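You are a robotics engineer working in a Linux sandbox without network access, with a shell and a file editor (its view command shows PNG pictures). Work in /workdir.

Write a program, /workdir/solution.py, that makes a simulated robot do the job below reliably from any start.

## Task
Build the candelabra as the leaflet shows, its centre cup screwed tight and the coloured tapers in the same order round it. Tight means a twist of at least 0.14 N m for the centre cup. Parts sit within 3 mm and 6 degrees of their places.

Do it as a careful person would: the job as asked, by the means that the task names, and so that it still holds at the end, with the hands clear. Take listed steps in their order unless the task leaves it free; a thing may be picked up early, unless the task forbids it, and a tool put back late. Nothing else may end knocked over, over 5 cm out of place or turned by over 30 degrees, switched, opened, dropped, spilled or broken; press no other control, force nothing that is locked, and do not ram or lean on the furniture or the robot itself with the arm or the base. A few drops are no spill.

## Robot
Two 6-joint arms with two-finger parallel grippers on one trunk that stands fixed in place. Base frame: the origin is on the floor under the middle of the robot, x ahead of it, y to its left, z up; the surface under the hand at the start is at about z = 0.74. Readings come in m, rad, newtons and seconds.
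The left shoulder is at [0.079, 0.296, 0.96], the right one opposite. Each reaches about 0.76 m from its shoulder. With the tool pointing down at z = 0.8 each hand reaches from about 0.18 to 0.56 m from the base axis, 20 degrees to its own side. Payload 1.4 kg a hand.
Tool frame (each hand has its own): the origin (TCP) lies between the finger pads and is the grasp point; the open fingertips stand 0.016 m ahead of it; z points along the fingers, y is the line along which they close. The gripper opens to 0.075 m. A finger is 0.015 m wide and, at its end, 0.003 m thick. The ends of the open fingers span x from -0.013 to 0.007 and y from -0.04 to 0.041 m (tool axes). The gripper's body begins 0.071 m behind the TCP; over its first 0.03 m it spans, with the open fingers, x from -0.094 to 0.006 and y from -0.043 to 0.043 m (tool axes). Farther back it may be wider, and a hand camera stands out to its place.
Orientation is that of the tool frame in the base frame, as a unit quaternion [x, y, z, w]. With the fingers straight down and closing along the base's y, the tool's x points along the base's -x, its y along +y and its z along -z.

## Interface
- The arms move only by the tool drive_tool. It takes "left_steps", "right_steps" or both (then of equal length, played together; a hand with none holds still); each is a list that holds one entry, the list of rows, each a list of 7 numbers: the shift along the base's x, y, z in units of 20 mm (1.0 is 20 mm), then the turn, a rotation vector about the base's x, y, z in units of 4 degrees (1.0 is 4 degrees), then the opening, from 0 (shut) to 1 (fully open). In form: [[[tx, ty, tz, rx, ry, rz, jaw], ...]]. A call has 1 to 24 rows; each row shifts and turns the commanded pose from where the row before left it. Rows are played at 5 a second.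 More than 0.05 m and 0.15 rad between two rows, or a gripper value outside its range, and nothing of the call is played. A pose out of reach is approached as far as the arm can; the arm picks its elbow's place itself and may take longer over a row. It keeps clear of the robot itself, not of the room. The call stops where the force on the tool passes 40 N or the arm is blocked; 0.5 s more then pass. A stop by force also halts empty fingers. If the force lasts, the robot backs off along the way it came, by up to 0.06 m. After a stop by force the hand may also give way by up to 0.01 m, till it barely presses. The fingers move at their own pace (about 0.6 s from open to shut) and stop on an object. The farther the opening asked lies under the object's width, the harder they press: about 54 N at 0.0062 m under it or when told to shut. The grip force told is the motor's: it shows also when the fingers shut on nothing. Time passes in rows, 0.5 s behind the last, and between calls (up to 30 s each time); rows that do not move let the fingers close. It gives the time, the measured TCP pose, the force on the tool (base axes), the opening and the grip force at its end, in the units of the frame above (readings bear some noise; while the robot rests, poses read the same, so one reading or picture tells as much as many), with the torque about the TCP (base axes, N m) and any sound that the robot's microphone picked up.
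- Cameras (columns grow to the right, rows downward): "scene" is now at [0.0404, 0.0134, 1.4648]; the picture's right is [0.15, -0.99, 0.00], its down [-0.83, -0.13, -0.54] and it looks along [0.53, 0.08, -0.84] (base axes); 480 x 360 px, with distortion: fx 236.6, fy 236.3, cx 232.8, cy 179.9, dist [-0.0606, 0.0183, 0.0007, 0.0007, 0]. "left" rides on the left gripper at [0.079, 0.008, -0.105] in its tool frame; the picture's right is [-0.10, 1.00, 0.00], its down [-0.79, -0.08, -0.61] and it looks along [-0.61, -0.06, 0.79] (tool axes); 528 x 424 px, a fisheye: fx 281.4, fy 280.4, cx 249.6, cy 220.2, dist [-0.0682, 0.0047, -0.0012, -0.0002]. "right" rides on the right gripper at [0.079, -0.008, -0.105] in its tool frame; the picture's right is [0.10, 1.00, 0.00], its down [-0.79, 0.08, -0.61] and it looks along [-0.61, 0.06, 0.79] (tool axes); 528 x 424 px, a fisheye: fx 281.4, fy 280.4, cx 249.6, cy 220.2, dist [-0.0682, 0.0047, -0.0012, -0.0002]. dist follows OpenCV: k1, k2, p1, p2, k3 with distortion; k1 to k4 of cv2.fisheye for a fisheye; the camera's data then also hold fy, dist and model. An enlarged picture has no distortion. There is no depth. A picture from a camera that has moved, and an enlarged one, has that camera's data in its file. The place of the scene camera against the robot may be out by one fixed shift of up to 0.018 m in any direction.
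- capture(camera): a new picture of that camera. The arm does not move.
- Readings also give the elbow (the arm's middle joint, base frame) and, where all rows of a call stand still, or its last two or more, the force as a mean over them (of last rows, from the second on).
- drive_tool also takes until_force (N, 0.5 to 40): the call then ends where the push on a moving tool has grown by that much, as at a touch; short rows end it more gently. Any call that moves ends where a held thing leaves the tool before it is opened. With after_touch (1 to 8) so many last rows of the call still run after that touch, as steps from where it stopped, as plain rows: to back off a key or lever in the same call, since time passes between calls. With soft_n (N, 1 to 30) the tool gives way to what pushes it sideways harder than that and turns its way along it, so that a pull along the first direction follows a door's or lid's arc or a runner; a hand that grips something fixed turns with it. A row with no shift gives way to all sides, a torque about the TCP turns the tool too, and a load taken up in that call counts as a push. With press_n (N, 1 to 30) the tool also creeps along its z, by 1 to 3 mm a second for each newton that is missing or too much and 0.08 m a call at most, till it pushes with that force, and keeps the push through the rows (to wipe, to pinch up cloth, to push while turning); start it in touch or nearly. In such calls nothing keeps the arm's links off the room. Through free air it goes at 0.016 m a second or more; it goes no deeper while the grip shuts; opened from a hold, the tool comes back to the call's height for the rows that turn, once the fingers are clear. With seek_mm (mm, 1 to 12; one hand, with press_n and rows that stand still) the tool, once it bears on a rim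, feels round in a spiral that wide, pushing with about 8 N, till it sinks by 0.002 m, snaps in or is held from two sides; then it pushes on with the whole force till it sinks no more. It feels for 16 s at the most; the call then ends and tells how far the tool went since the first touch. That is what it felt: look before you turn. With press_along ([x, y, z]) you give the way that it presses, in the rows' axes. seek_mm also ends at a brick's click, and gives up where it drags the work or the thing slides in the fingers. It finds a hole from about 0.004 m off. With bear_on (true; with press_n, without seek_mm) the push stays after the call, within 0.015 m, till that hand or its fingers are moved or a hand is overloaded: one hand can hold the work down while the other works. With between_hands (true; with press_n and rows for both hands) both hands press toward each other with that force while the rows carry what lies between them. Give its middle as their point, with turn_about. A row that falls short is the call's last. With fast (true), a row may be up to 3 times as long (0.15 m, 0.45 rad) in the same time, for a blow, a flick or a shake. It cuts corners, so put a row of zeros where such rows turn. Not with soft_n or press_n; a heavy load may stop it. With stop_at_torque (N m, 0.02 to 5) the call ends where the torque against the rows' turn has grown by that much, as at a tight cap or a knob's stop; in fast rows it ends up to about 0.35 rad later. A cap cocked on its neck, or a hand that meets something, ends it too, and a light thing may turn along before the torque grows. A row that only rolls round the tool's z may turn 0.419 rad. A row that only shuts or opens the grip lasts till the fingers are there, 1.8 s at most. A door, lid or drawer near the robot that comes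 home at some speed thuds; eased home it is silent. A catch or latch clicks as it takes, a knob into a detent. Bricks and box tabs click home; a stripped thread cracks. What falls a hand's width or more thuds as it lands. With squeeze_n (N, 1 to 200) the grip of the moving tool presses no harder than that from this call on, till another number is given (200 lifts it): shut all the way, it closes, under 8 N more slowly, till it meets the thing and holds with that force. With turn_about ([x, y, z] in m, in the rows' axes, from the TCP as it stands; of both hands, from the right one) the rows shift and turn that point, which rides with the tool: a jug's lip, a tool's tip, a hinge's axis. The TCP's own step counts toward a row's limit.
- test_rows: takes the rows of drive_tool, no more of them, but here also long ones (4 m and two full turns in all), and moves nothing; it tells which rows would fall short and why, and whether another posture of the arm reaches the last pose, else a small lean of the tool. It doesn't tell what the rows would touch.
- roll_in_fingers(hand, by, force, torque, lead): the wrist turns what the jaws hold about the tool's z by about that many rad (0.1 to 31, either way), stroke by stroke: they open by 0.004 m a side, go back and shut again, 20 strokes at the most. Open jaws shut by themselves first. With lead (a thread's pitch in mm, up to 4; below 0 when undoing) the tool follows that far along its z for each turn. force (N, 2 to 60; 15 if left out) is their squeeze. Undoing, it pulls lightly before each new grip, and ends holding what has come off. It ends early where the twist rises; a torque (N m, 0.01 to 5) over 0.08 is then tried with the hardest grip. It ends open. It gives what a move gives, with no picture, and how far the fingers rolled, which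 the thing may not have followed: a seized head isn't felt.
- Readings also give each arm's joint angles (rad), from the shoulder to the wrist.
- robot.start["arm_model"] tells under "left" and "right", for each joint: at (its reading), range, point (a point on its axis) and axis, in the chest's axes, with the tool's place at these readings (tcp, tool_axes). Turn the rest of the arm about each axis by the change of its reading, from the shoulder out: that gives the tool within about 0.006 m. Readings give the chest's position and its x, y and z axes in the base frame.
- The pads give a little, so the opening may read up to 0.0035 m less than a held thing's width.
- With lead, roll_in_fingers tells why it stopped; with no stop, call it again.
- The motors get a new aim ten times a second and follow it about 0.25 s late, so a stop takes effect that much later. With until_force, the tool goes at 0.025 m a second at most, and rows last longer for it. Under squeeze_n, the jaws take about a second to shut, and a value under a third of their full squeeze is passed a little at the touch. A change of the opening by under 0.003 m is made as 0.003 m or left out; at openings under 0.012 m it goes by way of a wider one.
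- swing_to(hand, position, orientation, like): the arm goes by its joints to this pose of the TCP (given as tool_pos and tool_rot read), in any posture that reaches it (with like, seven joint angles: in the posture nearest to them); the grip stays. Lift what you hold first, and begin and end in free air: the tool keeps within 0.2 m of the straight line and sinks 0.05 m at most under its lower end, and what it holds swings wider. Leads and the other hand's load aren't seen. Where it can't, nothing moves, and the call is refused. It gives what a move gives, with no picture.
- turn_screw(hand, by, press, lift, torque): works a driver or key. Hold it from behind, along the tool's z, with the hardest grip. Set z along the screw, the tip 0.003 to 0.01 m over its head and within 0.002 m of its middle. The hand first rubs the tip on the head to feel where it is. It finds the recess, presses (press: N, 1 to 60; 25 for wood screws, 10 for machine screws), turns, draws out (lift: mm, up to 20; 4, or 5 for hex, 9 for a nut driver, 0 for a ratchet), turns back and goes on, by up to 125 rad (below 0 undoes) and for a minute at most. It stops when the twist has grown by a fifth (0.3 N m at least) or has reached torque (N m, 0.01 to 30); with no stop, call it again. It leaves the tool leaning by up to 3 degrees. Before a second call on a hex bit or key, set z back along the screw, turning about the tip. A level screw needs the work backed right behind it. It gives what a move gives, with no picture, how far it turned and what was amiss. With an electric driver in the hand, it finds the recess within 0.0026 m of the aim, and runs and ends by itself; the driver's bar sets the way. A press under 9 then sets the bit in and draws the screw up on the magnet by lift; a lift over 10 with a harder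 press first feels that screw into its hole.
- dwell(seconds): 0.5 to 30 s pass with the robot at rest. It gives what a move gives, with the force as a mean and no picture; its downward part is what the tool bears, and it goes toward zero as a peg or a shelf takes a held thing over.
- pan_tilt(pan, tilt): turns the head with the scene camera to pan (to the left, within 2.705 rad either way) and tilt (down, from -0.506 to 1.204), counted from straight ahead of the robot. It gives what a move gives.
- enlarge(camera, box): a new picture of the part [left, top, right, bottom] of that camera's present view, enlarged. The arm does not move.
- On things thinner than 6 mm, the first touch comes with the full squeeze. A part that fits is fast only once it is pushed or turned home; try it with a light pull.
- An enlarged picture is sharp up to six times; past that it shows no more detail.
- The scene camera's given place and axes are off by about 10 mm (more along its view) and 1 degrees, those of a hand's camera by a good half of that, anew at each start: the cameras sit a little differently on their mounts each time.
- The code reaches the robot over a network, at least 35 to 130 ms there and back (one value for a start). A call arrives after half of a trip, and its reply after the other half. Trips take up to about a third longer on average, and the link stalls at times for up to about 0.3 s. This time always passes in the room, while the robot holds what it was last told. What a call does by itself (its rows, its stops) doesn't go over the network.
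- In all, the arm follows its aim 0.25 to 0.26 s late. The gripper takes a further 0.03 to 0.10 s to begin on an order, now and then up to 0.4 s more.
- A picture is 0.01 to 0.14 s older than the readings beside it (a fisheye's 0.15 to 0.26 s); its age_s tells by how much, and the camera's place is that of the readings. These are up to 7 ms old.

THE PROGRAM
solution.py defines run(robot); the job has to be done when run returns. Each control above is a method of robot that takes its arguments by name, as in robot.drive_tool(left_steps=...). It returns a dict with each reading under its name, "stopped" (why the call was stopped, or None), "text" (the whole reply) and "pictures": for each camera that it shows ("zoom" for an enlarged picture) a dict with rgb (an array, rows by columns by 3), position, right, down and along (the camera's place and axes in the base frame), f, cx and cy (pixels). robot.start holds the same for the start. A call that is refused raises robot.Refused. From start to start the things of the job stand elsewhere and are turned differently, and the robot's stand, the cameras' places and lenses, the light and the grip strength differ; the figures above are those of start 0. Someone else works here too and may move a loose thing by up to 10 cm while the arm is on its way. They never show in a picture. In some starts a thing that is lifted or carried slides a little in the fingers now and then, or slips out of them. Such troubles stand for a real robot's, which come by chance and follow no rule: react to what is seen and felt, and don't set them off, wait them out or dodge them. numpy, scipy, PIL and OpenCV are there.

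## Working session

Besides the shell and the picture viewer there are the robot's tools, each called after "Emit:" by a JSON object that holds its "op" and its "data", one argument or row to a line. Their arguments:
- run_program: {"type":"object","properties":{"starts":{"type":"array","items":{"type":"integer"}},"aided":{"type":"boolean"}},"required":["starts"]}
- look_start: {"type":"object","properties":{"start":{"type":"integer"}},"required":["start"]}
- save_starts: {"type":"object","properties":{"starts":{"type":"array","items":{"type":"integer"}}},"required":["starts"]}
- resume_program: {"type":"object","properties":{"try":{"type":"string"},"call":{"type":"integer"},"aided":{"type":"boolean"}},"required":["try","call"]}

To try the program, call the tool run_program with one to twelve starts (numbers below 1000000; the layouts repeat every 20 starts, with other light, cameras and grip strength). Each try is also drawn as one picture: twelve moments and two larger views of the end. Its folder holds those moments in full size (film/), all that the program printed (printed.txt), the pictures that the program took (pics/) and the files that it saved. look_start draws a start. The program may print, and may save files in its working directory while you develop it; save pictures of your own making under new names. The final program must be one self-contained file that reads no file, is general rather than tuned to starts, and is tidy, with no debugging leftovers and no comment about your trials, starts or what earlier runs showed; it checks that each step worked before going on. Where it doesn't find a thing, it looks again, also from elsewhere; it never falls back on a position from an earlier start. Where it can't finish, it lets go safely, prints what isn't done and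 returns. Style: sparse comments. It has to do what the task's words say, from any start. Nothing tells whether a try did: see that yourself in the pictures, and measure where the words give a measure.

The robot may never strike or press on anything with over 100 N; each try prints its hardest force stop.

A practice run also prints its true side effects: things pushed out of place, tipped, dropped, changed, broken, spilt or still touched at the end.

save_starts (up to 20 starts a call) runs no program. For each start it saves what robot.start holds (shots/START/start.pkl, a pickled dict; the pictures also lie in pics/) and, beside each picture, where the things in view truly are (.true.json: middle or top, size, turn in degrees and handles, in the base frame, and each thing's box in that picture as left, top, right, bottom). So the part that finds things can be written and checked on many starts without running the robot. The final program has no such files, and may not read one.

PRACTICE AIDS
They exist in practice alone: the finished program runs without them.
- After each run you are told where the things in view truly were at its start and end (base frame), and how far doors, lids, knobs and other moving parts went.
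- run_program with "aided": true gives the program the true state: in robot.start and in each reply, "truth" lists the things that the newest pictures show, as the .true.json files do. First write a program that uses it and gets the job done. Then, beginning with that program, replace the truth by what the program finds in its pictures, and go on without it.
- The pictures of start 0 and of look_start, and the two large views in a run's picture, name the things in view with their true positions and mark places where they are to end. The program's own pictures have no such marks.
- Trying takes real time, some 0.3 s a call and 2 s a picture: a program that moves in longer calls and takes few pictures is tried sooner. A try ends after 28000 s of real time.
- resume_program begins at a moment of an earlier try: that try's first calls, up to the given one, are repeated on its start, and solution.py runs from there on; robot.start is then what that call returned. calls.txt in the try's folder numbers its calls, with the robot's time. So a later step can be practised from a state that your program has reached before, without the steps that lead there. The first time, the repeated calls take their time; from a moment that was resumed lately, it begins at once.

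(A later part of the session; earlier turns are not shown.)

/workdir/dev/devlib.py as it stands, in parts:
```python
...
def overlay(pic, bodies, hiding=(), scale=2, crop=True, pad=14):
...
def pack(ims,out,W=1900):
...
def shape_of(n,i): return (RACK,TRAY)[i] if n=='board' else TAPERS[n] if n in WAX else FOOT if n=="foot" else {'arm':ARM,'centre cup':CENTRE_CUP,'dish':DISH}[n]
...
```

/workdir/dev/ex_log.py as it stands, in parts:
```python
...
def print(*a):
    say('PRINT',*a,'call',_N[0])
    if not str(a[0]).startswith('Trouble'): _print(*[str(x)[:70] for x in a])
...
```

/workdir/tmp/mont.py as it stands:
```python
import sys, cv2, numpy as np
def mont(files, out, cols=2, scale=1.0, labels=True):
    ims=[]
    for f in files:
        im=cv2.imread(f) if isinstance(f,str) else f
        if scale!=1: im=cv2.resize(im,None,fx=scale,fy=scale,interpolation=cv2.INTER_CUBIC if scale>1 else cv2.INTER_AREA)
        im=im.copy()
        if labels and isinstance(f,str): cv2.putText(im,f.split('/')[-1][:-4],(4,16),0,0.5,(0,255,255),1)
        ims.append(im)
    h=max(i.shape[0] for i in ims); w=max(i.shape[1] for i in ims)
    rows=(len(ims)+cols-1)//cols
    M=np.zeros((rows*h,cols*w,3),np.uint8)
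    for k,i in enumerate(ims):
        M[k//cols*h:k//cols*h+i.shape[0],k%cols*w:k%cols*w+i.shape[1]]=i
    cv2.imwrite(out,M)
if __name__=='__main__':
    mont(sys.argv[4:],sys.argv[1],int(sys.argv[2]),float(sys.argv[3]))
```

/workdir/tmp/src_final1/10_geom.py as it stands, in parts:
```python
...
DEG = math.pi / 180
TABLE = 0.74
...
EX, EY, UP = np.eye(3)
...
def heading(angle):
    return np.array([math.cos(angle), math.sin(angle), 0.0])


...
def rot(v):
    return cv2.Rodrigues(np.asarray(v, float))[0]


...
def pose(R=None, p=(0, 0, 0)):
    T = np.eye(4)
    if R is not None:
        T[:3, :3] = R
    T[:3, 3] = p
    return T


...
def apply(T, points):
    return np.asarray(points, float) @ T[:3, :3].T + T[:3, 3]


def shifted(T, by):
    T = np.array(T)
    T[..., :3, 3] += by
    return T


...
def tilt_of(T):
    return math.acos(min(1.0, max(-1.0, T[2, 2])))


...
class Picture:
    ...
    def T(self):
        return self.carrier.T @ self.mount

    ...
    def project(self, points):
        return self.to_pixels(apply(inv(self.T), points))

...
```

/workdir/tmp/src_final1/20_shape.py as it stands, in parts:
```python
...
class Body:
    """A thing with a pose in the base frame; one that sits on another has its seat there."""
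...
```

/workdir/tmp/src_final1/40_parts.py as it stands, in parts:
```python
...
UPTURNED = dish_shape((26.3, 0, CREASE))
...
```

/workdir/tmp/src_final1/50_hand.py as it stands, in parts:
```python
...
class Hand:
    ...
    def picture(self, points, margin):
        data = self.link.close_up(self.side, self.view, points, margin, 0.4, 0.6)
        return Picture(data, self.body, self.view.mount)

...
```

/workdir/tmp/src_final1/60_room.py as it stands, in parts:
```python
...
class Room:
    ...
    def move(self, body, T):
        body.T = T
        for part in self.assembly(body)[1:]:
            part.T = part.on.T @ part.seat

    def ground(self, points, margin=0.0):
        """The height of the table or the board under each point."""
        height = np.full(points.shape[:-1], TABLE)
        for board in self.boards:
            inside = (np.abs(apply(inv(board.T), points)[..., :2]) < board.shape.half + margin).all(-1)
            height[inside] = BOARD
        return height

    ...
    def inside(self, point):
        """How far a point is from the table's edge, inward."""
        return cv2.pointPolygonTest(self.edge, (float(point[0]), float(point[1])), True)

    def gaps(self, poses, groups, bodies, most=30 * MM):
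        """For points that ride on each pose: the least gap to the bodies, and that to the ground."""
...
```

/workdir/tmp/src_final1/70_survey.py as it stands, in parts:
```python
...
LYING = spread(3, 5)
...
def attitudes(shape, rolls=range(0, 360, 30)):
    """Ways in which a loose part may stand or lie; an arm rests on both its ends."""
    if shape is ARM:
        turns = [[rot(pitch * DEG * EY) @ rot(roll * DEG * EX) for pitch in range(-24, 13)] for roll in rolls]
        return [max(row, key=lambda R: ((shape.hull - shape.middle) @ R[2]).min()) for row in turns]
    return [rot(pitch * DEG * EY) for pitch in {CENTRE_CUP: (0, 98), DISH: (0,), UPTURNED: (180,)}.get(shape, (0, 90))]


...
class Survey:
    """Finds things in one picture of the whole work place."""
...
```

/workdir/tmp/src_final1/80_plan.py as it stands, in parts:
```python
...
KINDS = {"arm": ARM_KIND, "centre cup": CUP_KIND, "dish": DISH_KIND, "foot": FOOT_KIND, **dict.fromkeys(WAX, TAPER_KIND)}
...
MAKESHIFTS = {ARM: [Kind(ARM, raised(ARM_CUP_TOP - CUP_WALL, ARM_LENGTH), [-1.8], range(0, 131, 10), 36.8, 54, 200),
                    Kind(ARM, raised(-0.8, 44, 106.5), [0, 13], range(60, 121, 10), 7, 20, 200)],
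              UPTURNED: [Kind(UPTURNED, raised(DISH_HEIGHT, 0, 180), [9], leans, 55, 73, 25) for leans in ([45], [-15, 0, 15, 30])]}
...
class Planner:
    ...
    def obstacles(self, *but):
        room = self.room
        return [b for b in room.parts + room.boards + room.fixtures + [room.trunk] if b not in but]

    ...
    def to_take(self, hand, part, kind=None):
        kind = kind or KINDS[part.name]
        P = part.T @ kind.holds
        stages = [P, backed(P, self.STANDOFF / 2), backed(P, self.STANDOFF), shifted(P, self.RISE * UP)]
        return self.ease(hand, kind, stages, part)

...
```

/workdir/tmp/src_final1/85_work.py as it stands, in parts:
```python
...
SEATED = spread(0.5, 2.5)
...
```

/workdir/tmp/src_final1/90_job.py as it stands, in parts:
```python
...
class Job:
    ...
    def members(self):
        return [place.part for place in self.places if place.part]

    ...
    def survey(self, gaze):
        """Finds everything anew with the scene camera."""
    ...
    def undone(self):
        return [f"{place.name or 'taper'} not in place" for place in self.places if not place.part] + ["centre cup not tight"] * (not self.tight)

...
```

```bash
cd /workdir && cat dev/svtest.py dev/zoom.py; cat runs/026_start96/pics/290_zoom.json | head -c 700; python3 - <<'E'
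from PIL import Image
import glob
fs=sorted(glob.glob('runs/026_start96/pics/*_zoom.png'))
print([f.split('/')[-1][:3] for f in fs if 275<int(f.split('/')[-1][:3])<305])
E
```

```text
exec(open('/workdir/dev/devlib.py').read())
# svtest.py [run:index ...] : runs Job.survey on recorded mosaics
from multiprocessing import Pool
def job_of(r,i,warp=None):
    link,room,pic,s=mosaic_of(r,i)
    if warp: pic=Picture({'rgb':warp(pic.rgb),'f':pic.f[0],'cx':pic.centre[0],'cy':pic.centre[1]},room.head,pic.mount)
    class R: start=run_data(r)['start']
    job=Job(R); job.room=room; job.planner.room=room; room.mosaic=lambda: pic; room.turn_head=lambda *a:None
    for w in job.workers: w.park=w.recover=lambda:None; w.room=room
    job.read_leaflet=lambda card:setattr(job,'card',card)
    P=s['parts']; foot=[T for n,T,on in P if n=='foot']
    if foot: job.foot.T=foot[0].copy()
    for pl in job.places:
        if pl.on:
            for n,T,on in P:
                if on==pl.on.name and (n==pl.name or pl.name is None and n in WAX) and norm(T[:3,3]-pl.T[:3,3])<4*MM:
                    pl.part=Body(n,shape_of(n,0),T.copy(),SEATED,pl.on,inv(pl.on.T)@T)
    held=[n for n,T,on in P if on in HANDS]
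    return job,pic,s,held
def one(a):
    r,i=a[:2]; warp=WARPS[a[2]] if len(a)>2 else None
    job,pic,s,held=job_of(r,i,warp); m=len(job.members()); t=time.time()
    try: job.survey(())
    except Failed as e: return f'{a} FAILED {e}'
    want={'arm':5,'dish':6,'centre cup':1,'foot':1,**dict.fromkeys(WAX,1)}
    for n in [b.name for b in job.room.parts]+held: want[n]-=1
    miss={k:v for k,v in want.items() if v}
    if warp or not i:
        c=job.card; ref=json.load(open('/workdir/tmp/cards.json')).get(str(int(r.split('start')[1])%20)) if os.path.exists('/workdir/tmp/cards.json') else None
        if not ref: print('CARD',a,c.p.round(3),round(bearing(c.T[:3,0])/DEG),c.shape.hull[:,1].max().round(3))
        elif norm(c.p[:2]-ref)>.035: miss['card']=c.p.round(2)
    if os.environ.get('DRAW'): cv2.imwrite('/workdir/tmp/sv_%s_%d.png'%(r,i),overlay(pic,job.room.parts+job.room.boards,(),1,True,40))
    return f'{a} miss {miss} members {len(job.members())}/{m} {time.time()-t:.0f}s' if miss or m!=len(job.members()) else None
def gam(g,k): return lambda rgb: np.clip((rgb/128.)**g*128*np.array(k),0,255).astype(np.uint8)
WARPS={'red':gam(1,(1.05,1,.98)),'cyan':gam(1,(.95,1,1.02)),'hi':gam(1.2,(1.05,1.02,1)),'lo':gam(.82,(.97,1,1.02))}
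if __name__=='__main__':
    if sys.argv[1:] and ':' in sys.argv[1]: L=[(a.split(':')[0],int(a.split(':')[1])) for a in sys.argv[1:]]
    else:
        L=[]
        for d in sorted(sum([glob.glob(f'/workdir/runs/{p}*/looks.pkl') for p in sys.argv[1:] or ['014','016']],[])):
            r=d.split('/')[-2]; n=len(run_data(r)['surveys']); L+=[(r,int(i)) for i in sorted(set(np.linspace(0,n-1,min(n,4)).astype(int)))]
            if os.environ.get('WARP'): L+=[(r,0,w) for w in WARPS]
    with Pool(2) as p:
        out=[o for o in p.map(one,L,1) if o]
    print(len(L),'surveys');print('\n'.join(out))
exec(open('/workdir/dev/devlib.py').read())
# zoom.py run:call ... -> crops round the looked-at point
ims=[]; R=int(os.environ.get('R',60)); S=int(os.environ.get('S',3))
for a in sys.argv[1:]:
    r,cs=a.split(':')
    for c in cs.split(','):
        D=run_data(r); c=min((x['call'] for x in D['looks'] if x['call']>=int(c))); fit,w=redo(r,c); pic=fit.pictures[0]; rec=[x for x in D['looks'] if x['call']==c][0]
        pt=rec['args'][0][0] if rec['args'][0] else fit.shown[0].middle()
        if w.hand.held and rec['args'][0]: pt=w.hand.held.point(KINDS[w.hand.held.name].tip)
        px=pic.project(pt); im=overlay(pic,fit.shown,fit.others,S,False)
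        im=cv2.getRectSubPix(im,(2*R*S,2*R*S),tuple(px*S)); cv2.putText(im,f'{r[-2:]}:{c}',(3,14),0,.5,(0,0,255),2); ims.append(im)
        ray=unit(pt-pic.T[:3,3]); print(c,'elev %.0f'%(math.asin(-ray[2])/DEG),' '.join('%s%.2f'%(b.name[:2],b.match) for b in fit.shown[:4]))
pack(ims,'/workdir/tmp/a.png',int(os.environ.get('W',1450)))
{"position": [0.0457, 0.0091, 1.4696], "right": [0.098, -0.9952, 0.0], "down": [-0.8083, -0.0796, -0.5833], "along": [0.5805, 0.0572, -0.8122], "f": 1686.0, "cx": 644.0, "cy": -39.1, "age_s": 0.05}['276', '278', '282', '284', '289', '290', '295', '296', '300', '301', '303', '304']
```

```bash
cd /workdir && cat > tmp/lst.py <<'E'
import glob,json,sys
from PIL import Image
r,a,b=sys.argv[1],int(sys.argv[2]),int(sys.argv[3])
fs=sorted(glob.glob(f'runs/{r}/pics/*.png'),key=lambda f:int(f.split('/')[-1].split('_')[0]))
for f in fs:
    n=int(f.split('/')[-1].split('_')[0])
    if a<=n<=b:
        j=json.load(open(f[:-3]+'json')); print(f.split('/')[-1][:-4],'S' if j['position'][2]>1.4 else 'h',int(j['f']),end='; ')
E
python3 tmp/lst.py 026_start96 290 350; echo; grep -n "def mosaic_of" -A22 dev/devlib.py; grep -n "def pack" -A14 dev/devlib.py
```

```text
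290_zoom S 1686; 295_zoom h 532; 296_zoom S 1676; 300_zoom h 542; 301_zoom S 1676; 303_zoom h 520; 304_zoom S 1655; 307_zoom h 477; 308_zoom S 1657; 313_zoom h 569; 314_zoom S 1670; 316_zoom h 585; 318_zoom h 603; 324_zoom h 611; 330_zoom S 687; 331_zoom S 683; 332_zoom S 715; 333_zoom S 702; 334_zoom S 691; 335_zoom S 687; 336_zoom S 687; 337_zoom S 683; 338_zoom S 709; 339_zoom S 703; 340_zoom S 690; 341_zoom S 687; 343_scene S 262; 344_zoom S 700; 345_zoom S 676; 346_zoom S 711; 347_zoom S 686; 348_zoom S 683; 349_zoom S 674; 350_zoom S 695; 
95:def mosaic_of(r,i=0):
96-    D=run_data(r); s=D['surveys'][i]
97-    class R: start=D['start']
98-    link=Link(R); room=Room(link); room.head.T=s['head'].copy()
99-    rgb=cv2.imread(rundir(r)+'/m%04d.png'%s['call'])[...,::-1].copy(); rgb[grown(opened((rgb==(112,145,119)).all(-1),3),3)]=(90,60,120)
100-    return link,room,Picture({'rgb':rgb,'f':s['f'][0],'cx':s['centre'][0],'cy':s['centre'][1]},room.head,s['mount']),s
30:def pack(ims,out,W=1900):
31-    rows=[[]]; 
32-    for im in ims:
33-        im=im[:,:W]
34-        if rows[-1] and sum(i.shape[1] for i in rows[-1])+im.shape[1]>W: rows.append([])
35-        rows[-1].append(im)
36-    w=max(sum(i.shape[1] for i in r) for r in rows)
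37-    M=np.zeros((sum(max(i.shape[0] for i in r) for r in rows),w,3),np.uint8); y=0
38-    for r in rows:
39-        x=0
40-        for i in r: M[y:y+i.shape[0],x:x+i.shape[1]]=i; x+=i.shape[1]
41-        y+=max(i.shape[0] for i in r)
42-    cv2.imwrite(out,M)
43-import json
44-def truth(k): return json.load(open(glob.glob(f'/workdir/shots/{k%20}/pics/*scene.true.json')[0]))['things']
```

```bash
cd /workdir && cat > tmp/show.py <<'E'
import glob,json,sys,cv2,numpy as np,os
exec(open('/workdir/dev/devlib.py').read())
ims=[]; S=float(os.environ.get('S',1))
for a in sys.argv[1:]:
    r,cs=a.split(':')
    for c in cs.split(','):
        f=glob.glob(f'/workdir/runs/{r}/pics/{int(c):03d}_*.png')[0]; im=cv2.imread(f); im=cv2.resize(im,None,fx=S,fy=S,interpolation=cv2.INTER_AREA if S<1 else cv2.INTER_CUBIC)
        cv2.putText(im,f'{r[-2:]}:{c}',(3,14),0,.5,(0,0,255),2); ims.append(im)
pack(ims,'/workdir/tmp/a.png',int(os.environ.get('W',1500)))
E
S=0.9 python3 tmp/show.py 026_start96:316,318,324,332,333,334,335
```

```text
(no output)
```

View /workdir/tmp/a.png

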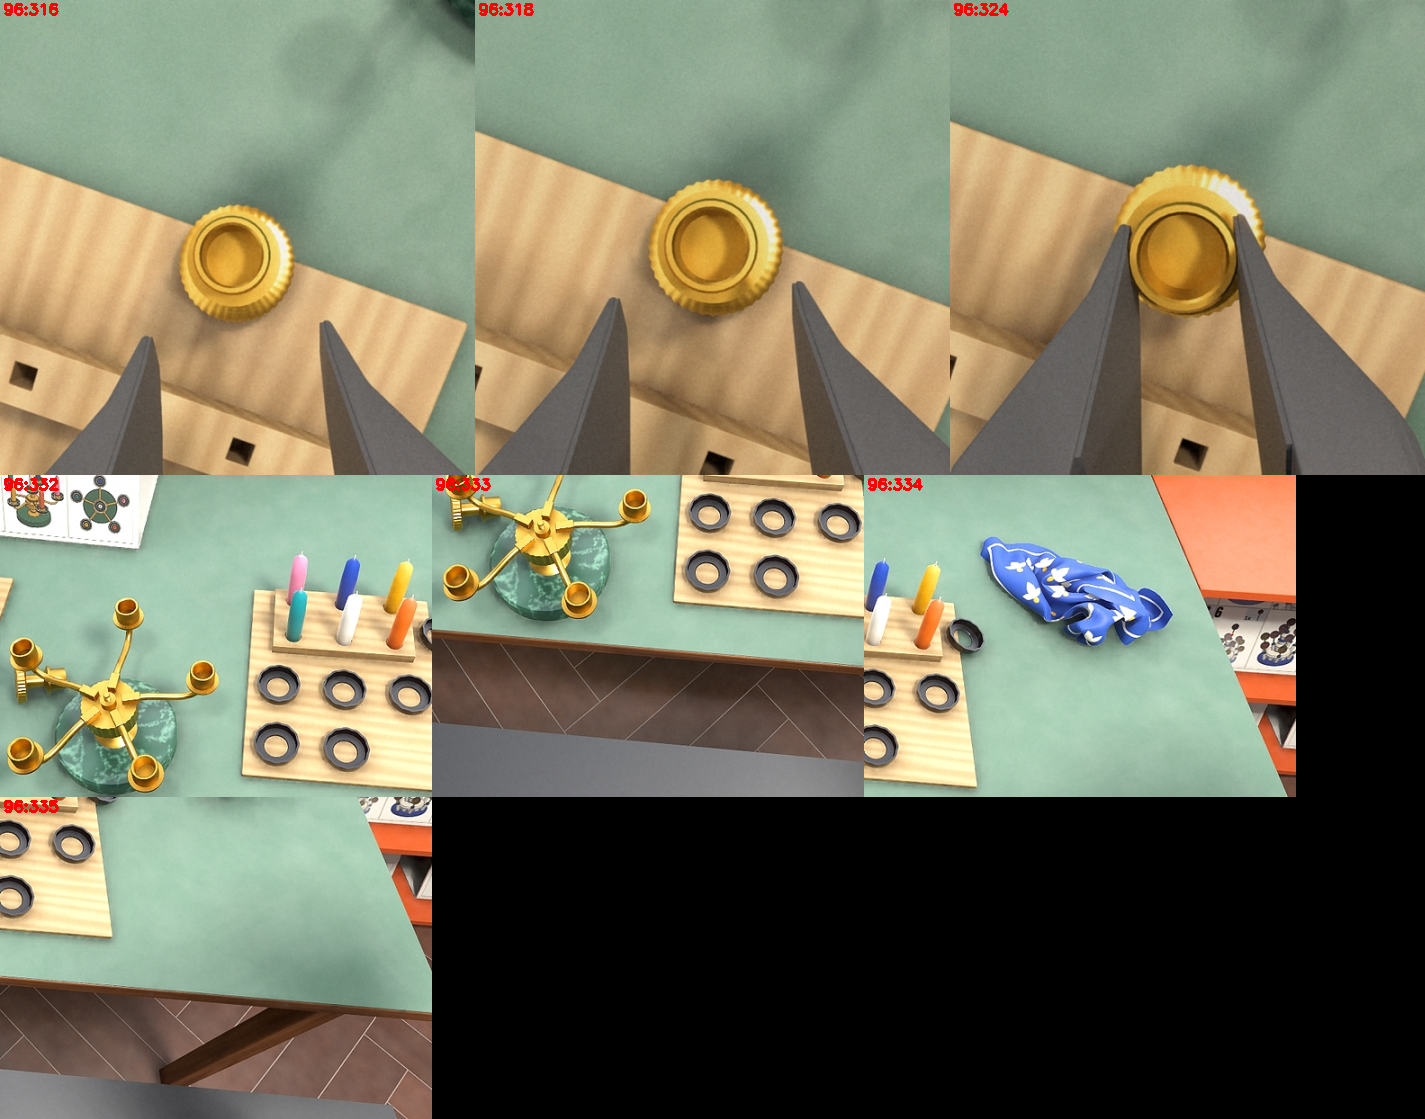

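Emit:
{"op": "save_starts", "data": {
  "starts": [94,96]
}}

```text
shots/94: start.pkl, pics/000_scene.true.json, pics/000_right.true.json, pics/000_left.true.json
shots/96: start.pkl, pics/000_scene.true.json, pics/000_right.true.json, pics/000_left.true.json
```

```bash
cd /workdir && sed -n 1,75p src/50_hand.py; ls dev; python3 tmp/lst.py 026_start94 880 1000 | cut -c1-1500; sed -n 1,30p dev/devlib.py
```

```text
# ---------------------------------------------------------------- arms

class Chain:
    """The six moving joints of an arm; all methods take one posture or a stack of them."""

    REST = np.array([0, 0, 90, 90, 90, 0]) * DEG

    def __init__(self, model, chest):
        self.moving = [i for i, (low, high) in enumerate(model["range"]) if high > low]
        self.low, self.high = np.array(model["range"])[self.moving].T
        self.zero = np.array(model["at"])[self.moving]
        self.points = apply(chest, np.array(model["point"])[self.moving])
        self.axes = unit(np.array(model["axis"])[self.moving]) @ chest[:3, :3].T
        self.tool = chest @ pose(Rotation.from_matrix(np.array(model["tool_axes"]).T).as_matrix(), model["tcp"])
        self.tool, self.points, self.axes = self.links(self.REST)
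        self.zero = self.REST
        self.base = self.points[0] * (1, 1, 0)
        self.wrist = np.r_[self.points[5, :2], self.points[4, 2]]

    def links(self, q):
        """The tool's pose, and a point and the axis of each joint."""
        angles = (np.asarray(q) - self.zero)[..., None, None]
        T, points, axes = np.broadcast_to(np.eye(4), angles.shape[:-3] + (4, 4)), [], []
        for i, (point, axis) in enumerate(zip(self.points, self.axes)):
            points.append(T[..., :3, :3] @ point + T[..., :3, 3])
            axes.append(T[..., :3, :3] @ axis)
            twist = np.zeros((4, 4))
            twist[:3] = np.c_[skew(axis), np.cross(point, axis)]
            angle = angles[..., i, :, :]
            T = T @ (np.eye(4) + np.sin(angle) * twist + (1 - np.cos(angle)) * (twist @ twist))
        return T @ self.tool, np.stack(points, -2), np.stack(axes, -2)

    def place(self, q):
        return self.links(q)[0]

    def jacobian(self, q):
        T, points, axes = self.links(q)
        return np.c_[np.cross(axes, T[:3, 3] - points), axes].T

    def solve(self, T):
        """The joint angles for a pose, and how much room they leave (negative: out of reach)."""
        T = T @ inv(self.tool)
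        wrist = T[..., :3, :3] @ self.wrist + T[..., :3, 3] - self.base
        swing = np.arctan2(wrist[..., 1], wrist[..., 0])
        cos, sin = np.cos(swing)[..., None], np.sin(swing)[..., None]
        out, across = cos * T[..., 0, :3] + sin * T[..., 1, :3], cos * T[..., 1, :3] - sin * T[..., 0, :3]
        pitch = np.arctan2(out[..., 2], T[..., 2, 2])
        lean, roll = -np.arcsin(np.clip(across[..., 2], -1, 1)), np.arctan2(across[..., 0], across[..., 1])
        shoulder, elbow, knuckle, centre = (np.vstack([self.points[1:4], self.wrist]) - self.base) @ (1, 0, 1j)
        span = np.hypot(wrist[..., 0], wrist[..., 1]) + 1j * wrist[..., 2] - shoulder
        span = span - (centre - knuckle) * np.exp(-1j * pitch)
        upper, fore = elbow - shoulder, knuckle - elbow
        cosine = (abs(span) ** 2 - abs(upper) ** 2 - abs(fore) ** 2) / (2 * abs(upper) * abs(fore))
        bend = np.arccos(np.clip(cosine, -1, 1))
        second = np.angle(fore / upper) + bend
        first = -np.angle(span / (upper + fore * np.exp(-1j * second)))
        q = self.REST + np.stack([swing * self.axes[0, 2], first, second, wrap(pitch - first - second),
                                  lean * self.axes[4, 0], roll * self.axes[5, 2]], -1)
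        room = np.minimum(q - self.low, self.high - q).min(-1)
        return q, np.minimum(np.minimum(room, (0.93 - cosine) * 1.5), 1.25 - abs(lean))

    def loads(self, q):
        """The torque that the arm's own weight puts on each joint."""
        T, points, axes = self.links(q)
        masses = [(1.3, 1, (points[..., 1, :] + points[..., 2, :]) / 2),
                  (1.0, 2, (points[..., 2, :] + points[..., 3, :]) / 2), (0.4, 3, points[..., 4, :]),
                  (0.9, 5, T[..., :3, :3] @ (-0.035, 0, -0.12) + T[..., :3, 3])]
        torque = 0
        for mass, last, centre in masses:
            moment = np.cross(centre[..., None, :] - points, -9.81 * mass * UP)
            torque = torque + (moment * axes).sum(-1) * (np.arange(6) <= last)
        return torque


class Link:
build.py
calib.py
devlib.py
ed.py
ex_base.py
ex_cup.py
ex_flip.py
ex_log.py
ex_survey.py
ex_t.py
full.py
ov.py
params.py
sliptest.py
sm.py
smoke.py
state.py
svtest.py
tiptest.py
zoom.py
880_zoom h 305; 884_scene S 263; 885_zoom S 698; 886_zoom S 679; 887_zoom S 710; 888_zoom S 689; 889_zoom S 682; 890_zoom S 677; 892_zoom h 304; 896_zoom h 305; 898_zoom h 307; 903_zoom h 304; 906_zoom h 305; 908_zoom h 305; 910_zoom S 698; 911_zoom S 679; 912_zoom S 710; 913_zoom S 689; 914_zoom S 682; 915_zoom S 677; 917_zoom h 306; 921_zoom h 305; 925_zoom h 303; 928_zoom h 305; 930_zoom h 307; 933_zoom S 697; 934_zoom S 679; 935_zoom S 710; 936_zoom S 689; 937_zoom S 682; 938_zoom S 677; 940_zoom h 306; 942_zoom h 305; 945_zoom h 304; 947_zoom h 306; 949_zoom h 303; 952_scene S 263; 953_zoom S 681; 954_zoom S 680; 955_zoom S 708; 956_zoom S 701; 957_zoom S 698; 958_zoom S 692; 960_zoom h 304; 963_zoom h 307; 965_zoom h 301; 969_zoom h 305; 972_zoom h 306; 974_zoom h 303; 976_zoom S 681; 977_zoom S 680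; 978_zoom S 708; 979_zoom S 706; 980_zoom S 698; 981_zoom S 697; 983_zoom h 307; 988_zoom h 303; 991_zoom h 304; 995_zoom h 304; 997_zoom h 305; 1000_zoom h 304; 
import glob, pickle, time, sys, os
os.environ['OPENBLAS_NUM_THREADS']='1'
for _f in sorted(glob.glob('/workdir/src/*.py')):
    exec(compile(open(_f).read(), _f, 'exec'))
sys.path.insert(0,'/workdir/tmp')
from mont import mont
np.set_printoptions(precision=4, suppress=True, linewidth=170)
def zooms(run):
    L=pickle.load(open(glob.glob(f'/workdir/runs/{run}*/log.pkl')[0],'rb')); out=[]; last={}
    for n,k,r,t in L:
        last={**last,**{a:b for a,b in r.items() if a!='pictures'}}
        if 'zoom' in r['pictures']: out.append((k['camera'],r['pictures']['zoom'],last))
    return L[0][2],out
def stated(d):
    c=Body('cam',None,Picture.stated_pose(d)); return Picture(d,c,np.eye(4))
def overlay(pic, bodies, hiding=(), scale=2, crop=True, pad=14):
    im=cv2.resize(pic.rgb[...,::-1],None,fx=scale,fy=scale,interpolation=cv2.INTER_CUBIC); allp=[]
    for b in bodies:
        if not in_sight(pic,b): continue
        e=Edges(pic,b,[o for o in list(bodies)+list(hiding) if in_sight(pic,o)],900)
        if not len(e.local): continue
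        px,_,_=e.view(); allp.append(px)
        for p,s,k in zip(px,e.side,e.kind):
            q=((p+0.5)*scale-0.5)*16
            cv2.circle(im,(int(q[0]),int(q[1])),14,(255,0,255) if s else (255,255,0) if k==HOLE else (255,40,0),-1,cv2.LINE_AA,4)
    if crop and allp:
        a=np.vstack(allp); lo=np.maximum(a.min(0)-pad,0)*scale; hi=(a.max(0)+pad)*scale
        im=im[int(lo[1]):int(hi[1]),int(lo[0]):int(hi[0])]
    return im
def pack(ims,out,W=1900):
```

```bash
cd /workdir && sed -n 75,135p src/50_hand.py; cat dev/smoke.py; sed -n 1,75p src/40_parts.py
```

```text
class Link:
    """The calls to the robot, and its newest readings."""

    def __init__(self, robot):
        self.robot, self.readings = robot, dict(robot.start)
        self.gains = {camera: colour_gain(data["rgb"]) for camera, data in robot.start["pictures"].items()}

    def call(self, name, **arguments):
        try:
            reply = getattr(self.robot, name)(**arguments)
        except self.robot.Refused as refusal:
            raise Failed(f"{name} was refused: {refusal}") from None
        self.readings.update(reply)
        return reply

    def enlarge(self, camera, box):
        data = self.call("enlarge", camera=camera, box=[int(round(v)) for v in box])["pictures"]["zoom"]
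        return {**data, "rgb": np.clip(data["rgb"] * self.gains[camera], 0, 255).astype(np.uint8)}

    def close_up(self, camera, view, points, margin, least, most):
        """An enlarged picture's data that shows the points, or at least the first; view is the whole picture."""
        pixels = view.project(points)
        whole = np.array([view.width, view.height], float)
        low, high = np.clip(pixels.min(0) - margin, 0, whole), np.clip(pixels.max(0) + margin, 0, whole)
        size = whole * np.clip(((high - low) / whole).max(), least, most)
        corner = np.clip((low + high - size) / 2, pixels[0] - 0.8 * size, pixels[0] - 0.2 * size)
        corner = np.clip(corner, 0, whole - size)
        return self.enlarge(camera, np.r_[corner, corner + size])


class Hand:
    """One arm and its gripper. Poses are where the hand truly is, as far as pictures have told."""

    # The error's terms: joint offsets, give per unit of load, a shift of the base, a passing remainder.
    USUAL = np.zeros(21)
    DOUBT = np.r_[np.full(6, 0.02), 0, 0.004, 0.006, 0.03, 0.03, 0.03, np.full(3, 8 * MM), spread(2, 0.5)]
    PLAY = np.array([3.3, 10, 8, 6, 6.5, 6]) * 1e-3
    JOINT_SETS = np.array(list(itertools.product((0, 1), repeat=6)))

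    def __init__(self, link, side):
        self.link, self.side = link, side
        start = link.readings
        chest = pose(Rotation.from_matrix(np.array(start["chest axes"]).T).as_matrix(), start["chest position"])
        self.chain = Chain(start["arm_model"][side], chest)
        self.error, self.doubt = self.USUAL.copy(), np.diag(self.DOUBT ** 2)
        self.play, self.lag = self.PLAY.copy(), np.zeros(6)
        self.body, self.held, self.jaw = Body(side, None, np.eye(4)), None, 1.0
        self.q = self.joints()
        self.update()
        data = start["pictures"][side]
        self.view = Picture(data, self.body, inv(self.chain.place(self.q)) @ Picture.stated_pose(data))

    def reading(self, name):
        return self.link.readings[f"{self.side}_{name}"]

    @property
    def T(self):
        return self.body.T

    @property
    def width(self):
import sys; sys.path.insert(0,'/workdir/dev')
exec(open('/workdir/dev/devlib.py').read())
def smoke(k,pre=None):
    d,_,_,pic0=survey_data(k)
    class Robot:
        class Refused(Exception): pass
        start=d['start']
        def __init__(s): s.r=dict(s.start); s.cmd={}; s.t=0; s.n=0; s.tw=0; s.rows=0
        def drive_tool(s,**kw):
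            side='left' if 'left_steps' in kw else 'right'; h=[w.hand for w in job.workers if w.hand.side==side][0]
            T=s.cmd.get(side,h.chain.place(h.q)); rows=kw[side+'_steps'][0]; s.n+=1; s.t+=0.7+.2*len(rows); q=h.q.copy()
            for r in rows:
                st=np.array(r[:6])*np.repeat([.02,4*DEG],3)
                if norm(st[:3])>.05 or norm(st[3:])>.15: raise s.Refused('row %.3f %.3f %d/%d'%(norm(st[:3]),norm(st[3:]),rows.index(r),len(rows)))
                T=nudged(T,st); a=h.chain.solve(T)[0]; q=np.clip(q,a-h.PLAY,a+h.PLAY)
            s.cmd[side]=T; A=h.chain.place(q); j=np.array(s.r[side+'_joint angles']); j[h.chain.moving]=q
            w=rows[-1][6]*.075 or s.want
            s.tw+= 'stop_at_torque' in kw
            s.r.update({side+'_joint angles':j,side+'_tool_pos':A[:3,3],side+'_tool_rot':Rotation.from_matrix(A[:3,:3]).as_quat(),side+'_gripper_width':w,side+'_torque':[0,0,.5*(s.tw>8)],'stopped':None,'text':'','pictures':{}})
            return dict(s.r)
    R=Robot(); job=Job(R); log=[]
    g=Worker.grasp
    def grasp(self,part,hold,kind): R.want=kind.width; log.append('~'*(kind is not KINDS[part.name])); return g(self,part,hold,kind)
    job.room.mosaic=lambda: Picture({'rgb':pic0.rgb,'f':pic0.f[0],'cx':pic0.centre[0],'cy':pic0.centre[1]},job.room.head,np.eye(4))
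    job.room.head.T=pic0.T.copy(); job.room.turn_head=lambda *a:None
    for w in job.workers:
        w.hand.calibrate=lambda:True
        def look(target,point=None,twice=False,w=w):
            R.t+=1.5; R.n+=1
            if target.on and target.on is not w.hand.body: target.T=target.on.T@target.seat
        w.look=look; w.grasp=lambda p,h,k,w=w:grasp(w,p,h,k)
    def leaf(card):
        for p,n in zip(job.tapers,['teal','yellow','orange','pink','blue']): p.name=n
    job.read_leaflet=leaf; sv=job.survey; first=[1]
    def survey(g):
        if first:
            first.pop(); sv(g)
            if os.environ.get('FOOT'): job.foot.T=job.foot.seat=shifted(job.foot.T,np.array([.0,.0,0]))
        else:
            for w in job.workers: w.park()
    job.survey=survey; nm=job.next_move
    def next_move(l,e):
        r=nm(l,e); log.append('* ' if not r else r[0].hand.side[0].upper()+r[1].name[0]+'%.0f:%.0f '%(18-tilt_of(r[3].T@r[2])/DEG/10,10*job.planner.moves(r[0].hand,[r[1]],[r[3]])[0].max())); return r
    for w in job.workers:
        def slide(foot,hold,goal,w=w): log.append('F%.0f '%(between(foot.T,goal)[5]/DEG)); return Worker.slide_foot(w,foot,hold,goal)
        w.slide_foot=slide
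    job.next_move=next_move
    rt=job.planner.route; stats=[]
    def route(h,goal):
        t=time.time(); p=rt(h,goal); P=np.vstack([h.q,p]); stats.append((time.time()-t,len(p),abs(np.diff(P,axis=0)).max(1).sum()/(abs(P[0]-P[-1]).max()+.1)))
        if h.held:
            f=np.vstack([np.linspace(a,b,10) for a,b in zip(P,P[1:])]); pts=(h.place(f)@h.held.seat@pose(None,h.held.shape.middle))[:,:3,3]
            carr.append('%s%d:%.0f/%.0f/%.0f'%(h.held.name[0],len(p),100*(pts[:,2].max()-TABLE),100*min(job.room.inside(x) for x in pts),0))
        return p
    job.planner.route=route; carr=[]
    out=[]; globals()['print']=lambda *a: out.append(' '.join(map(str,a))[:70])
    t=time.time()
    if pre: pre(job)
    try: job.run()
    finally: del globals()['print']
    print(k,'%.0fs sim %.0f calls %d'%(time.time()-t,R.t,R.n),job.foot.p[:2],''.join(log),list(dict.fromkeys(out)),np.max(stats,0).round(1),' '.join(carr) if os.environ.get('CARR') else '',flush=True); return job
if __name__=='__main__':
    for k in map(int,sys.argv[1:]): smoke(k)
# ---------------------------------------------------------------- the parts (sizes in mm)

WAX = {"white": (210, 215, 195), "blue": (50, 70, 143), "pink": (203, 121, 141),
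       "orange": (208, 98, 24), "yellow": (211, 156, 16), "teal": (39, 127, 120)}
HUB_TOP, SOCKET_OUT, SOCKET_HALF, STUD_TOP = 87.6, 20.0, 5.0, 108.1
TENON, BLOCK_TOP, ARM_LENGTH = 20.0, 9.7, 88.5
ARM_CUP_TOP, CENTRE_CUP_TOP, CUP_WALL, CUP_DEPTH = 45.1, 60.0, 19.4, 18.0
CUP_SEAT, THREAD, PITCH = 100.6, 5.0, 1.25
DISH_HEIGHT, DISH_RADIUS, TAPER_RADIUS = 12.2, 27.6, 10.25


def with_cup(shape, lower, top, x=0.0):
    """Adds a flanged candle cup on top of the lower profile."""
    flange, count = top - CUP_WALL, len(lower)
    profile = [(17.9, flange - 3.7), (18.4, flange - 3.3), (18.4, flange), (13.8, flange), (13.7, top - 0.8),
               (12.9, top), (11.3, top), (10.8, top - 0.5), (10.8, top - CUP_DEPTH), (0, top - CUP_DEPTH)]
    shape.turned(lower + profile, x * MM, plain=[count + i for i in (3, 6, 7, 8)])
    shape.circle(10.8 * MM, (top - 0.4) * MM, HOLE, x * MM)
    return shape.rod((x, 0, flange), (x, 0, top), 14).rod((x, 0, flange - 6), (x, 0, flange), 18.4)


def arm_shape():
    shape = Shape(brass_tint)
    levels = ((4.65, 0), (4.65, 2.5 - TENON), (3.65, -TENON))
    shape.block(np.array([(a * w, b * w, z) for a in (-1, 1) for b in (-1, 1) for w, z in levels]) * MM)
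    shape.box((-4.3, -4.68, 0), (16, 4.68, BLOCK_TOP))
    bends = [(14, 5.45), (22, 4.3), (30, 3.3), (39, 0.9), (49, -2.4), (59, -5.3), (68, -5.8), (76, -3.4),
             (82.7, 1.2), (86.7, 8), (89, 18)]
    tube = np.array([(x, 0, z) for x, z in bends])
    shape.bent(tube * MM, 3.53 * MM)
    for a, b in ((0, 2), (2, 6), (6, 8), (8, 10)):
        shape.rod(tube[a], tube[b], 4.3)
    shape.slab((-4.7, -4.7, 0), (16, 4.7, BLOCK_TOP)).slab((-4.7, -4.7, -TENON), (4.7, 4.7, 0))
    return with_cup(shape, [(0, 17), (5, 17)], ARM_CUP_TOP, ARM_LENGTH).done()


def centre_cup_shape():
    shape = Shape(brass_tint).rod((0, 0, 0), (0, 0, 11), 26).rod((0, 0, 11), (0, 0, 35), 8.5)
    return with_cup(shape.circle(26 * MM, 8.25 * MM, CREASE), [(0, 0), (26, 0), (26, 8.2), (8.3, 14), (8.3, 32)], CENTRE_CUP_TOP).done()


def foot_shape():
    shape = Shape(brass_tint)
    shape.turned([(26, 24.4), (25, 24.9), (10, 34.4), (10, 40), (14, 50), (14, 63.7), (32.1, 63.7),
                  (32.1, HUB_TOP), (9, HUB_TOP), (9, 98.1), (3.4, 98.1), (3.4, STUD_TOP - 0.7), (2.7, STUD_TOP),
                  (0, STUD_TOP)], creases=(7, 9), plain=(1, 2, 3, 4, 5, 8, 10))
    square = np.array([(1, 1, 0), (-1, 1, 0), (-1, -1, 0), (1, -1, 0)]) * SOCKET_HALF * MM
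    for k in range(5):
        shape.path(apply(socket_pose(k), square), HOLE, True)
    shape.circle(72 * MM, 24.5 * MM, FAINT)
    for low, high, radius in ((0, 25, 75), (25, 64, 20), (64, HUB_TOP, 32.3), (HUB_TOP, 98, 9), (98, STUD_TOP, 3.5)):
        shape.rod((0, 0, low), (0, 0, high), radius)
    return shape.done()


def socket_pose(k):
    return pose(rot(k * 72 * DEG * UP)) @ pose(None, np.array([SOCKET_OUT, 0, HUB_TOP]) * MM)


def dish_shape(*rims):
    """Its wall mirrors what is near, so only the hole and the rims that lie uppermost give edges."""
    shape = Shape(black_tint)
    shape.turned([(14.4, 0), (26.3, 0), (DISH_RADIUS, DISH_HEIGHT), (25, DISH_HEIGHT), (24.3, 1.4), (14.4, 1.4), (14.4, 0)],
                 plain=(1, 2, 3, 4, 6))
    for radius, height, kind in rims:
        shape.circle(radius * MM, height * MM, kind)
    return shape.rod((0, 0, 0), (0, 0, DISH_HEIGHT), DISH_RADIUS).done()


def taper_shape(colour):
    shape = Shape(wax_tint(colour), matt=True)
    shape.turned([(0, 0), (9.3, 0), (TAPER_RADIUS, 1.5), (10.2, 68), (9.05, 99.5), (3.2, 107.6), (0, 107.6)])
    return shape.rod((0, 0, 0), (0, 0, 104), TAPER_RADIUS).rod((0, 0, 104), (0, 0, 118), 3).done()
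```

```bash
cd /workdir && cat > dev/replay.py <<'E'
exec(open('/workdir/dev/devlib.py').read())
def picdata(r,n):
    f=glob.glob(f'/workdir/runs/{r}/pics/{n:03d}_*.png')[0]; d=json.load(open(f[:-3]+'json')); d['rgb']=cv2.imread(f)[...,::-1].copy(); return d
def replay(r,scene,tiles,foot,stages,names=None,error=None):
    """A job whose survey sees recorded tiles; foot=(x,y,deg); stages: how many are built."""
    k=r.split('start')[1]
    class Robot:
        class Refused(Exception): pass
        start=pickle.load(open(f'/workdir/shots/{k}/start.pkl','rb')); i=0
        def pan_tilt(s,**kw): return {}
        def capture(s,**kw): return {'pictures':{'scene':picdata(r,scene)}}
        def enlarge(s,**kw): s.i+=1; return {'pictures':{'zoom':picdata(r,tiles[(s.i-1)%len(tiles)])}}
    job=Job(Robot())
    for w in job.workers: w.park=w.recover=lambda:None
    job.foot.T=pose(rot(foot[2]*DEG*UP),(*foot[:2],TABLE))
    for p,n in zip(job.tapers,names or ['teal','yellow','orange','pink','blue']): p.name=n
    job.room.parts=[job.foot]
    for st in job.stages[:stages]:
        for p in st:
            seat=shifted(p.seat,0); p.part=Body(p.name,shape_of(p.name,0),p.T,SEATED,p.on,seat); job.room.parts.append(p.part)
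    job.tight=stages>1
    return job
E
cat > tmp/r1.py <<'E'
exec(open('/workdir/dev/replay.py').read())
job=replay('026_start94',884,range(885,891),(.409,.085,24),5,['blue','teal','yellow','orange','pink'])
print([(p.name,p.T[:2,3].round(3)) for p in job.tapers])
S=[]; init=Survey.__init__
def i2(s,*a): init(s,*a); S.append(s)
Survey.__init__=i2
job.survey((0,0)); print(job.undone(),[b.name for b in job.room.parts if b not in job.members()])
s=S[-1]; im=s.picture.rgb[...,::-1].copy(); im[~s.table]//=2
c=s.picture.project(job.foot.p).astype(int); a=im[max(0,c[1]-350):c[1]+100,c[0]-250:c[0]+250]
job=replay('026_start96',343,range(344,350),(.388,.168,-22),1); job.survey((0,0)); s=S[-1]
print([(b.name,b.p.round(3),round(tilt_of(b.T)/DEG),round(b.match,2)) for b in job.room.parts if b not in job.members()])
c=s.picture.project(job.foot.p).astype(int); b=overlay(s.picture,job.room.parts,(),1,False)[max(0,c[1]-300):c[1]+150,c[0]-300:c[0]+250]
pack([a,b],'/workdir/tmp/a.png')
E
python3 tmp/r1.py
```

```text
[('blue', array([0.508, 0.129])), ('teal', array([0.398, 0.193])), ('yellow', array([0.303, 0.108])), ('orange', array([ 0.355, -0.009])), ('pink', array([0.482, 0.004]))]
['pink not in place'] ['foot']
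[('foot', array([0.39 , 0.171, 0.74 ]), 0, np.float64(0.69)), ('orange', array([ 0.555, -0.176,  0.748]), 1, np.float64(0.85)), ('white', array([ 0.554, -0.108,  0.748]), 1, np.float64(0.82)), ('teal', array([ 0.553, -0.041,  0.748]), 1, np.float64(0.87)), ('yellow', array([ 0.615, -0.176,  0.748]), 1, np.float64(0.84)), ('blue', array([ 0.614, -0.108,  0.748]), 0, np.float64(0.86)), ('pink', array([ 0.613, -0.041,  0.748]), 1, np.float64(0.85)), ('centre cup', array([0.441, 0.308, 0.768]), 104, np.float64(0.77)), ('dish', array([ 0.395, -0.111,  0.747]), 1, np.float64(0.71)), ('dish', array([ 0.394, -0.026,  0.747]), 0, np.float64(0.69)), ('dish', array([ 0.481, -0.194,  0.747]), 1, np.float64(0.72)), ('dish', array([ 0.48 , -0.11 ,  0.747]), 1, np.float64(0.7)), ('dish', array([ 0.479, -0.025,  0.747]), 1, np.float64(0.7)), ('dish', array([ 0.579, -0.238,  0.746]), 16, np.float64(0.62))]
```

View /workdir/tmp/a.png

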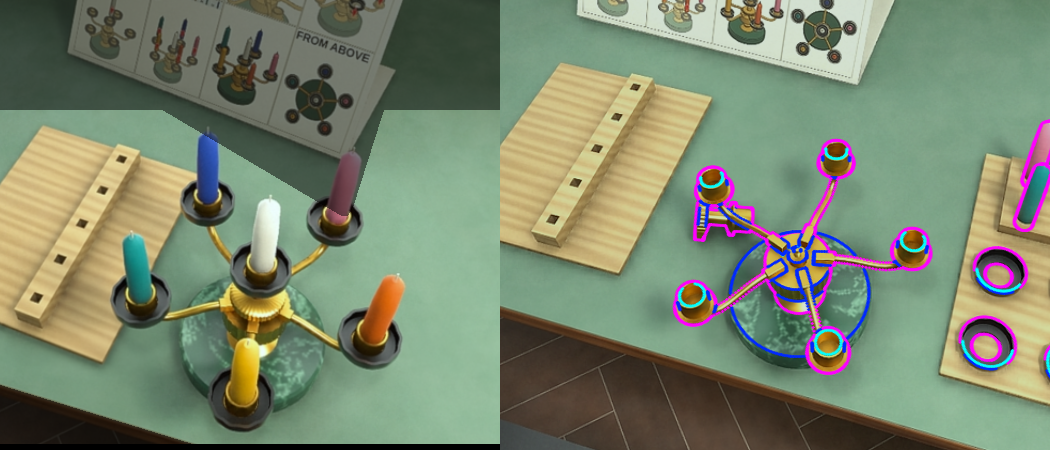

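```bash
cd /workdir && cat > tmp/mc.py <<'E'
exec(open('/workdir/dev/replay.py').read())
from multiprocessing import Pool
def scene(stage,seed):
    rng=np.random.default_rng(seed)
    job=replay('026_start96',343,range(344,350),(.388,.168,-22),1); job.survey((0,0)); room=job.room
    base=[b for b in room.parts if b not in job.members() and b is not job.foot]
    cup=[b for b in base if b.name=='centre cup'][0]; room.parts.remove(cup); base.remove(cup)
    room.move(job.foot,pose(rot(rng.uniform(0,6.3)*UP),(rng.uniform(.33,.41),rng.uniform(.115,.16),TABLE))); job.foot.seat=job.foot.T
    todo={'cup':0,'dish0':1,'dish':5,'white':7,'taper':10}[stage]
    for p in job.places[5:5+todo]:
        old=[b for b in base if b.name==p.name]
        if old: room.parts.remove(old[0]); base.remove(old[0])
        p.part=Body(p.name,shape_of(p.name,0),p.T,SEATED,p.on,p.seat.copy()); room.parts.append(p.part)
    job.tight=todo>0
    return job,base,rng
def drop(job,name,rng,far=.17):
    shape=shape_of(name,0) if name!='dish' or rng.random()<.6 else UPTURNED
    while True:
        R=rot(rng.uniform(0,6.3)*UP)@attitudes(shape)[-1]; spot=job.foot.p+rng.uniform(.08,far)*heading(rng.uniform(0,6.3))
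        T=pose(R,spot-R@shape.middle); pts=apply(T,shape.hull); T=shifted(T,(TABLE-pts[:,2].min())*UP)
        if job.room.inside(spot)>.03 and (job.room.ground(pts)==TABLE).all() and job.room.gaps(T,[KINDS[name].skin],job.planner.obstacles())[0][0]>0: return Body(name,shape,T,LYING)
def takeable(job,part):
    return max(job.planner.to_take(h,part,k).max() for h in job.planner.hands for k in [KINDS[part.name]]+MAKESHIFTS.get(part.shape,[]))
def one(a):
    stage,seed=a; job,base,rng=scene(stage,seed); name={'cup':'centre cup','dish0':'dish','dish':'dish','white':'white','taper':'pink'}[stage]
    for b in [b for b in base if b.name==name][:1]: job.room.parts.remove(b)
    out=[]
    for i in range(12):
        part=drop(job,name,rng); job.room.parts.append(part); out.append(takeable(job,part)); job.room.parts.remove(part)
    return stage,np.array(out),max(job.planner.to_take(h,job.foot).max() for h in job.planner.hands)
if __name__=='__main__':
    with Pool(2) as p: R=p.map(one,[(s,k) for s in ('cup','dish0','dish','white','taper') for k in range(4)],1)
    for s in dict.fromkeys(r[0] for r in R):
        v=np.concatenate([r[1] for r in R if r[0]==s]); print(s,'none %.2f  <0.2 %.2f'%((v==0).mean(),(v<.2).mean()),'foot',[round(r[2],2) for r in R if r[0]==s])
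E
time python3 tmp/mc.py; sed -n 75,134p src/40_parts.py
```

```text
cup none 0.73  <0.2 0.77 foot [np.float64(0.0), np.float64(0.0), np.float64(0.11), np.float64(0.13)]
dish0 none 0.38  <0.2 0.50 foot [np.float64(0.0), np.float64(0.0), np.float64(0.11), np.float64(0.13)]
dish none 0.56  <0.2 0.69 foot [np.float64(0.0), np.float64(0.0), np.float64(0.11), np.float64(0.13)]
white none 0.85  <0.2 0.90 foot [np.float64(0.0), np.float64(0.0), np.float64(0.11), np.float64(0.13)]
taper none 0.85  <0.2 0.90 foot [np.float64(0.0), np.float64(0.0), np.float64(0.0), np.float64(0.0)]

def board_shape(half, low, high):
    """A board with a block on it that holds parts."""
    shape = Shape(wood_tint, 3 * MM).box((-half[0], -half[1], 0), (*half, 8)).box(low, high, CREASE)
    shape.half = np.array(half) * MM
    return shape.slab(low, high).done()


# Sections of a finger: z, the two x, the inner face, the outer face at each x.
FINGER = np.array([(16, 4.6, -5.6, 0.2, 2.9, 0.8), (4, 6.8, -14.5, -0.2, 3.3, 3.4), (-10, 6.2, -26.5, 0.2, 6.8, 5.5),
                   (-25, 6.6, -37.9, 0.7, 10.8, 11), (-42, 6.4, -51.1, 1.2, 19, 19.5),
                   (-58, 7, -88, 3.4, 22.5, 24), (-71, 5.5, -92.3, 3.4, 23.4, 23)])


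def finger_sections(width, side):
    return np.array([[(x, side * (width / 2 + y), z) for x, y in ((x0, inner), (x0, out0), (x1, out1), (x1, inner))]
                     for z, x0, x1, inner, out0, out1 in FINGER]) * MM


@functools.lru_cache(None)
def gripper_shape(width):
    shape = Shape(black_tint, 2 * MM)
    for side in (-1, 1):
        sections = finger_sections(width, side)
        shape.path(sections[0], OUTLINE, True)
        for a, b in zip(sections, sections[1:]):
            shape.block(np.vstack([a, b]), None)
            for k in range(4):
                shape.path([a[k], b[k]], OUTLINE)
    shape.box((-94, -43, -101), (6, 43, -63), None)
    shape.turned([(0, -101), (32, -101), (32, -290), (0, -290)], -44 * MM, plain=range(4))
    return shape.slab((-94, -62, -101), (6, 62, 16)).slab((-130, -45, -290), (92, 45, -90)).done()


def box_skin(low, high, spacing):
    return skin([np.array(list(itertools.product(*zip(low, high)))) * MM], spacing * MM)


@functools.lru_cache(None)
def gripper_skin(width):
    """Groups of points that stand for the gripper when it keeps clear of things."""
    groups = []
    for side in (-1, 1):
        sections = finger_sections(width, side)
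        pieces = [np.vstack(pair) for pair in zip(sections, sections[1:])]
        groups += [np.vstack([sections[0], skin(pieces[:3], 7 * MM)]), skin(pieces[3:], 15 * MM)]
    return groups + [box_skin((-94, -45, -101), (6, 45, -71), 18), box_skin((-80, -34, -200), (-10, 34, -101), 25),
                     box_skin((-12, -16, -125), (66, 16, -105), 18), box_skin((62, -25, -125), (97, 25, -88), 16)]


WRIST = [box_skin((-135, -31, -200), (-70, 31, -135), 22), box_skin((-115, -45, -290), (-10, 45, -200), 30)]
ARM, CENTRE_CUP, FOOT = arm_shape(), centre_cup_shape(), foot_shape()
DISH = dish_shape((DISH_RADIUS, DISH_HEIGHT, CREASE), (25, DISH_HEIGHT, HOLE))
UPTURNED = dish_shape((26.3, 0, CREASE))
TAPERS = {name: taper_shape(colour) for name, colour in WAX.items()}
# Each sort of loose part: its name, how it may look, and how many there are.
SORTS = [("arm", ARM, 5), ("centre cup", CENTRE_CUP, 1), ("dish", DISH, 6), ("dish", UPTURNED, 6)]
SORTS += [(name, shape, 1) for name, shape in TAPERS.items()]
RACK = board_shape((132.4, 108.2), (-124.5, -35.5, 8), (124.5, -5.7, 29.7))
TRAY = board_shape((142.5, 123.8), (34.4, -94.4, 8), (134.2, 94.4, 23.3))
real	1m7.811s
user	2m11.892s
sys	0m1.000s
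```

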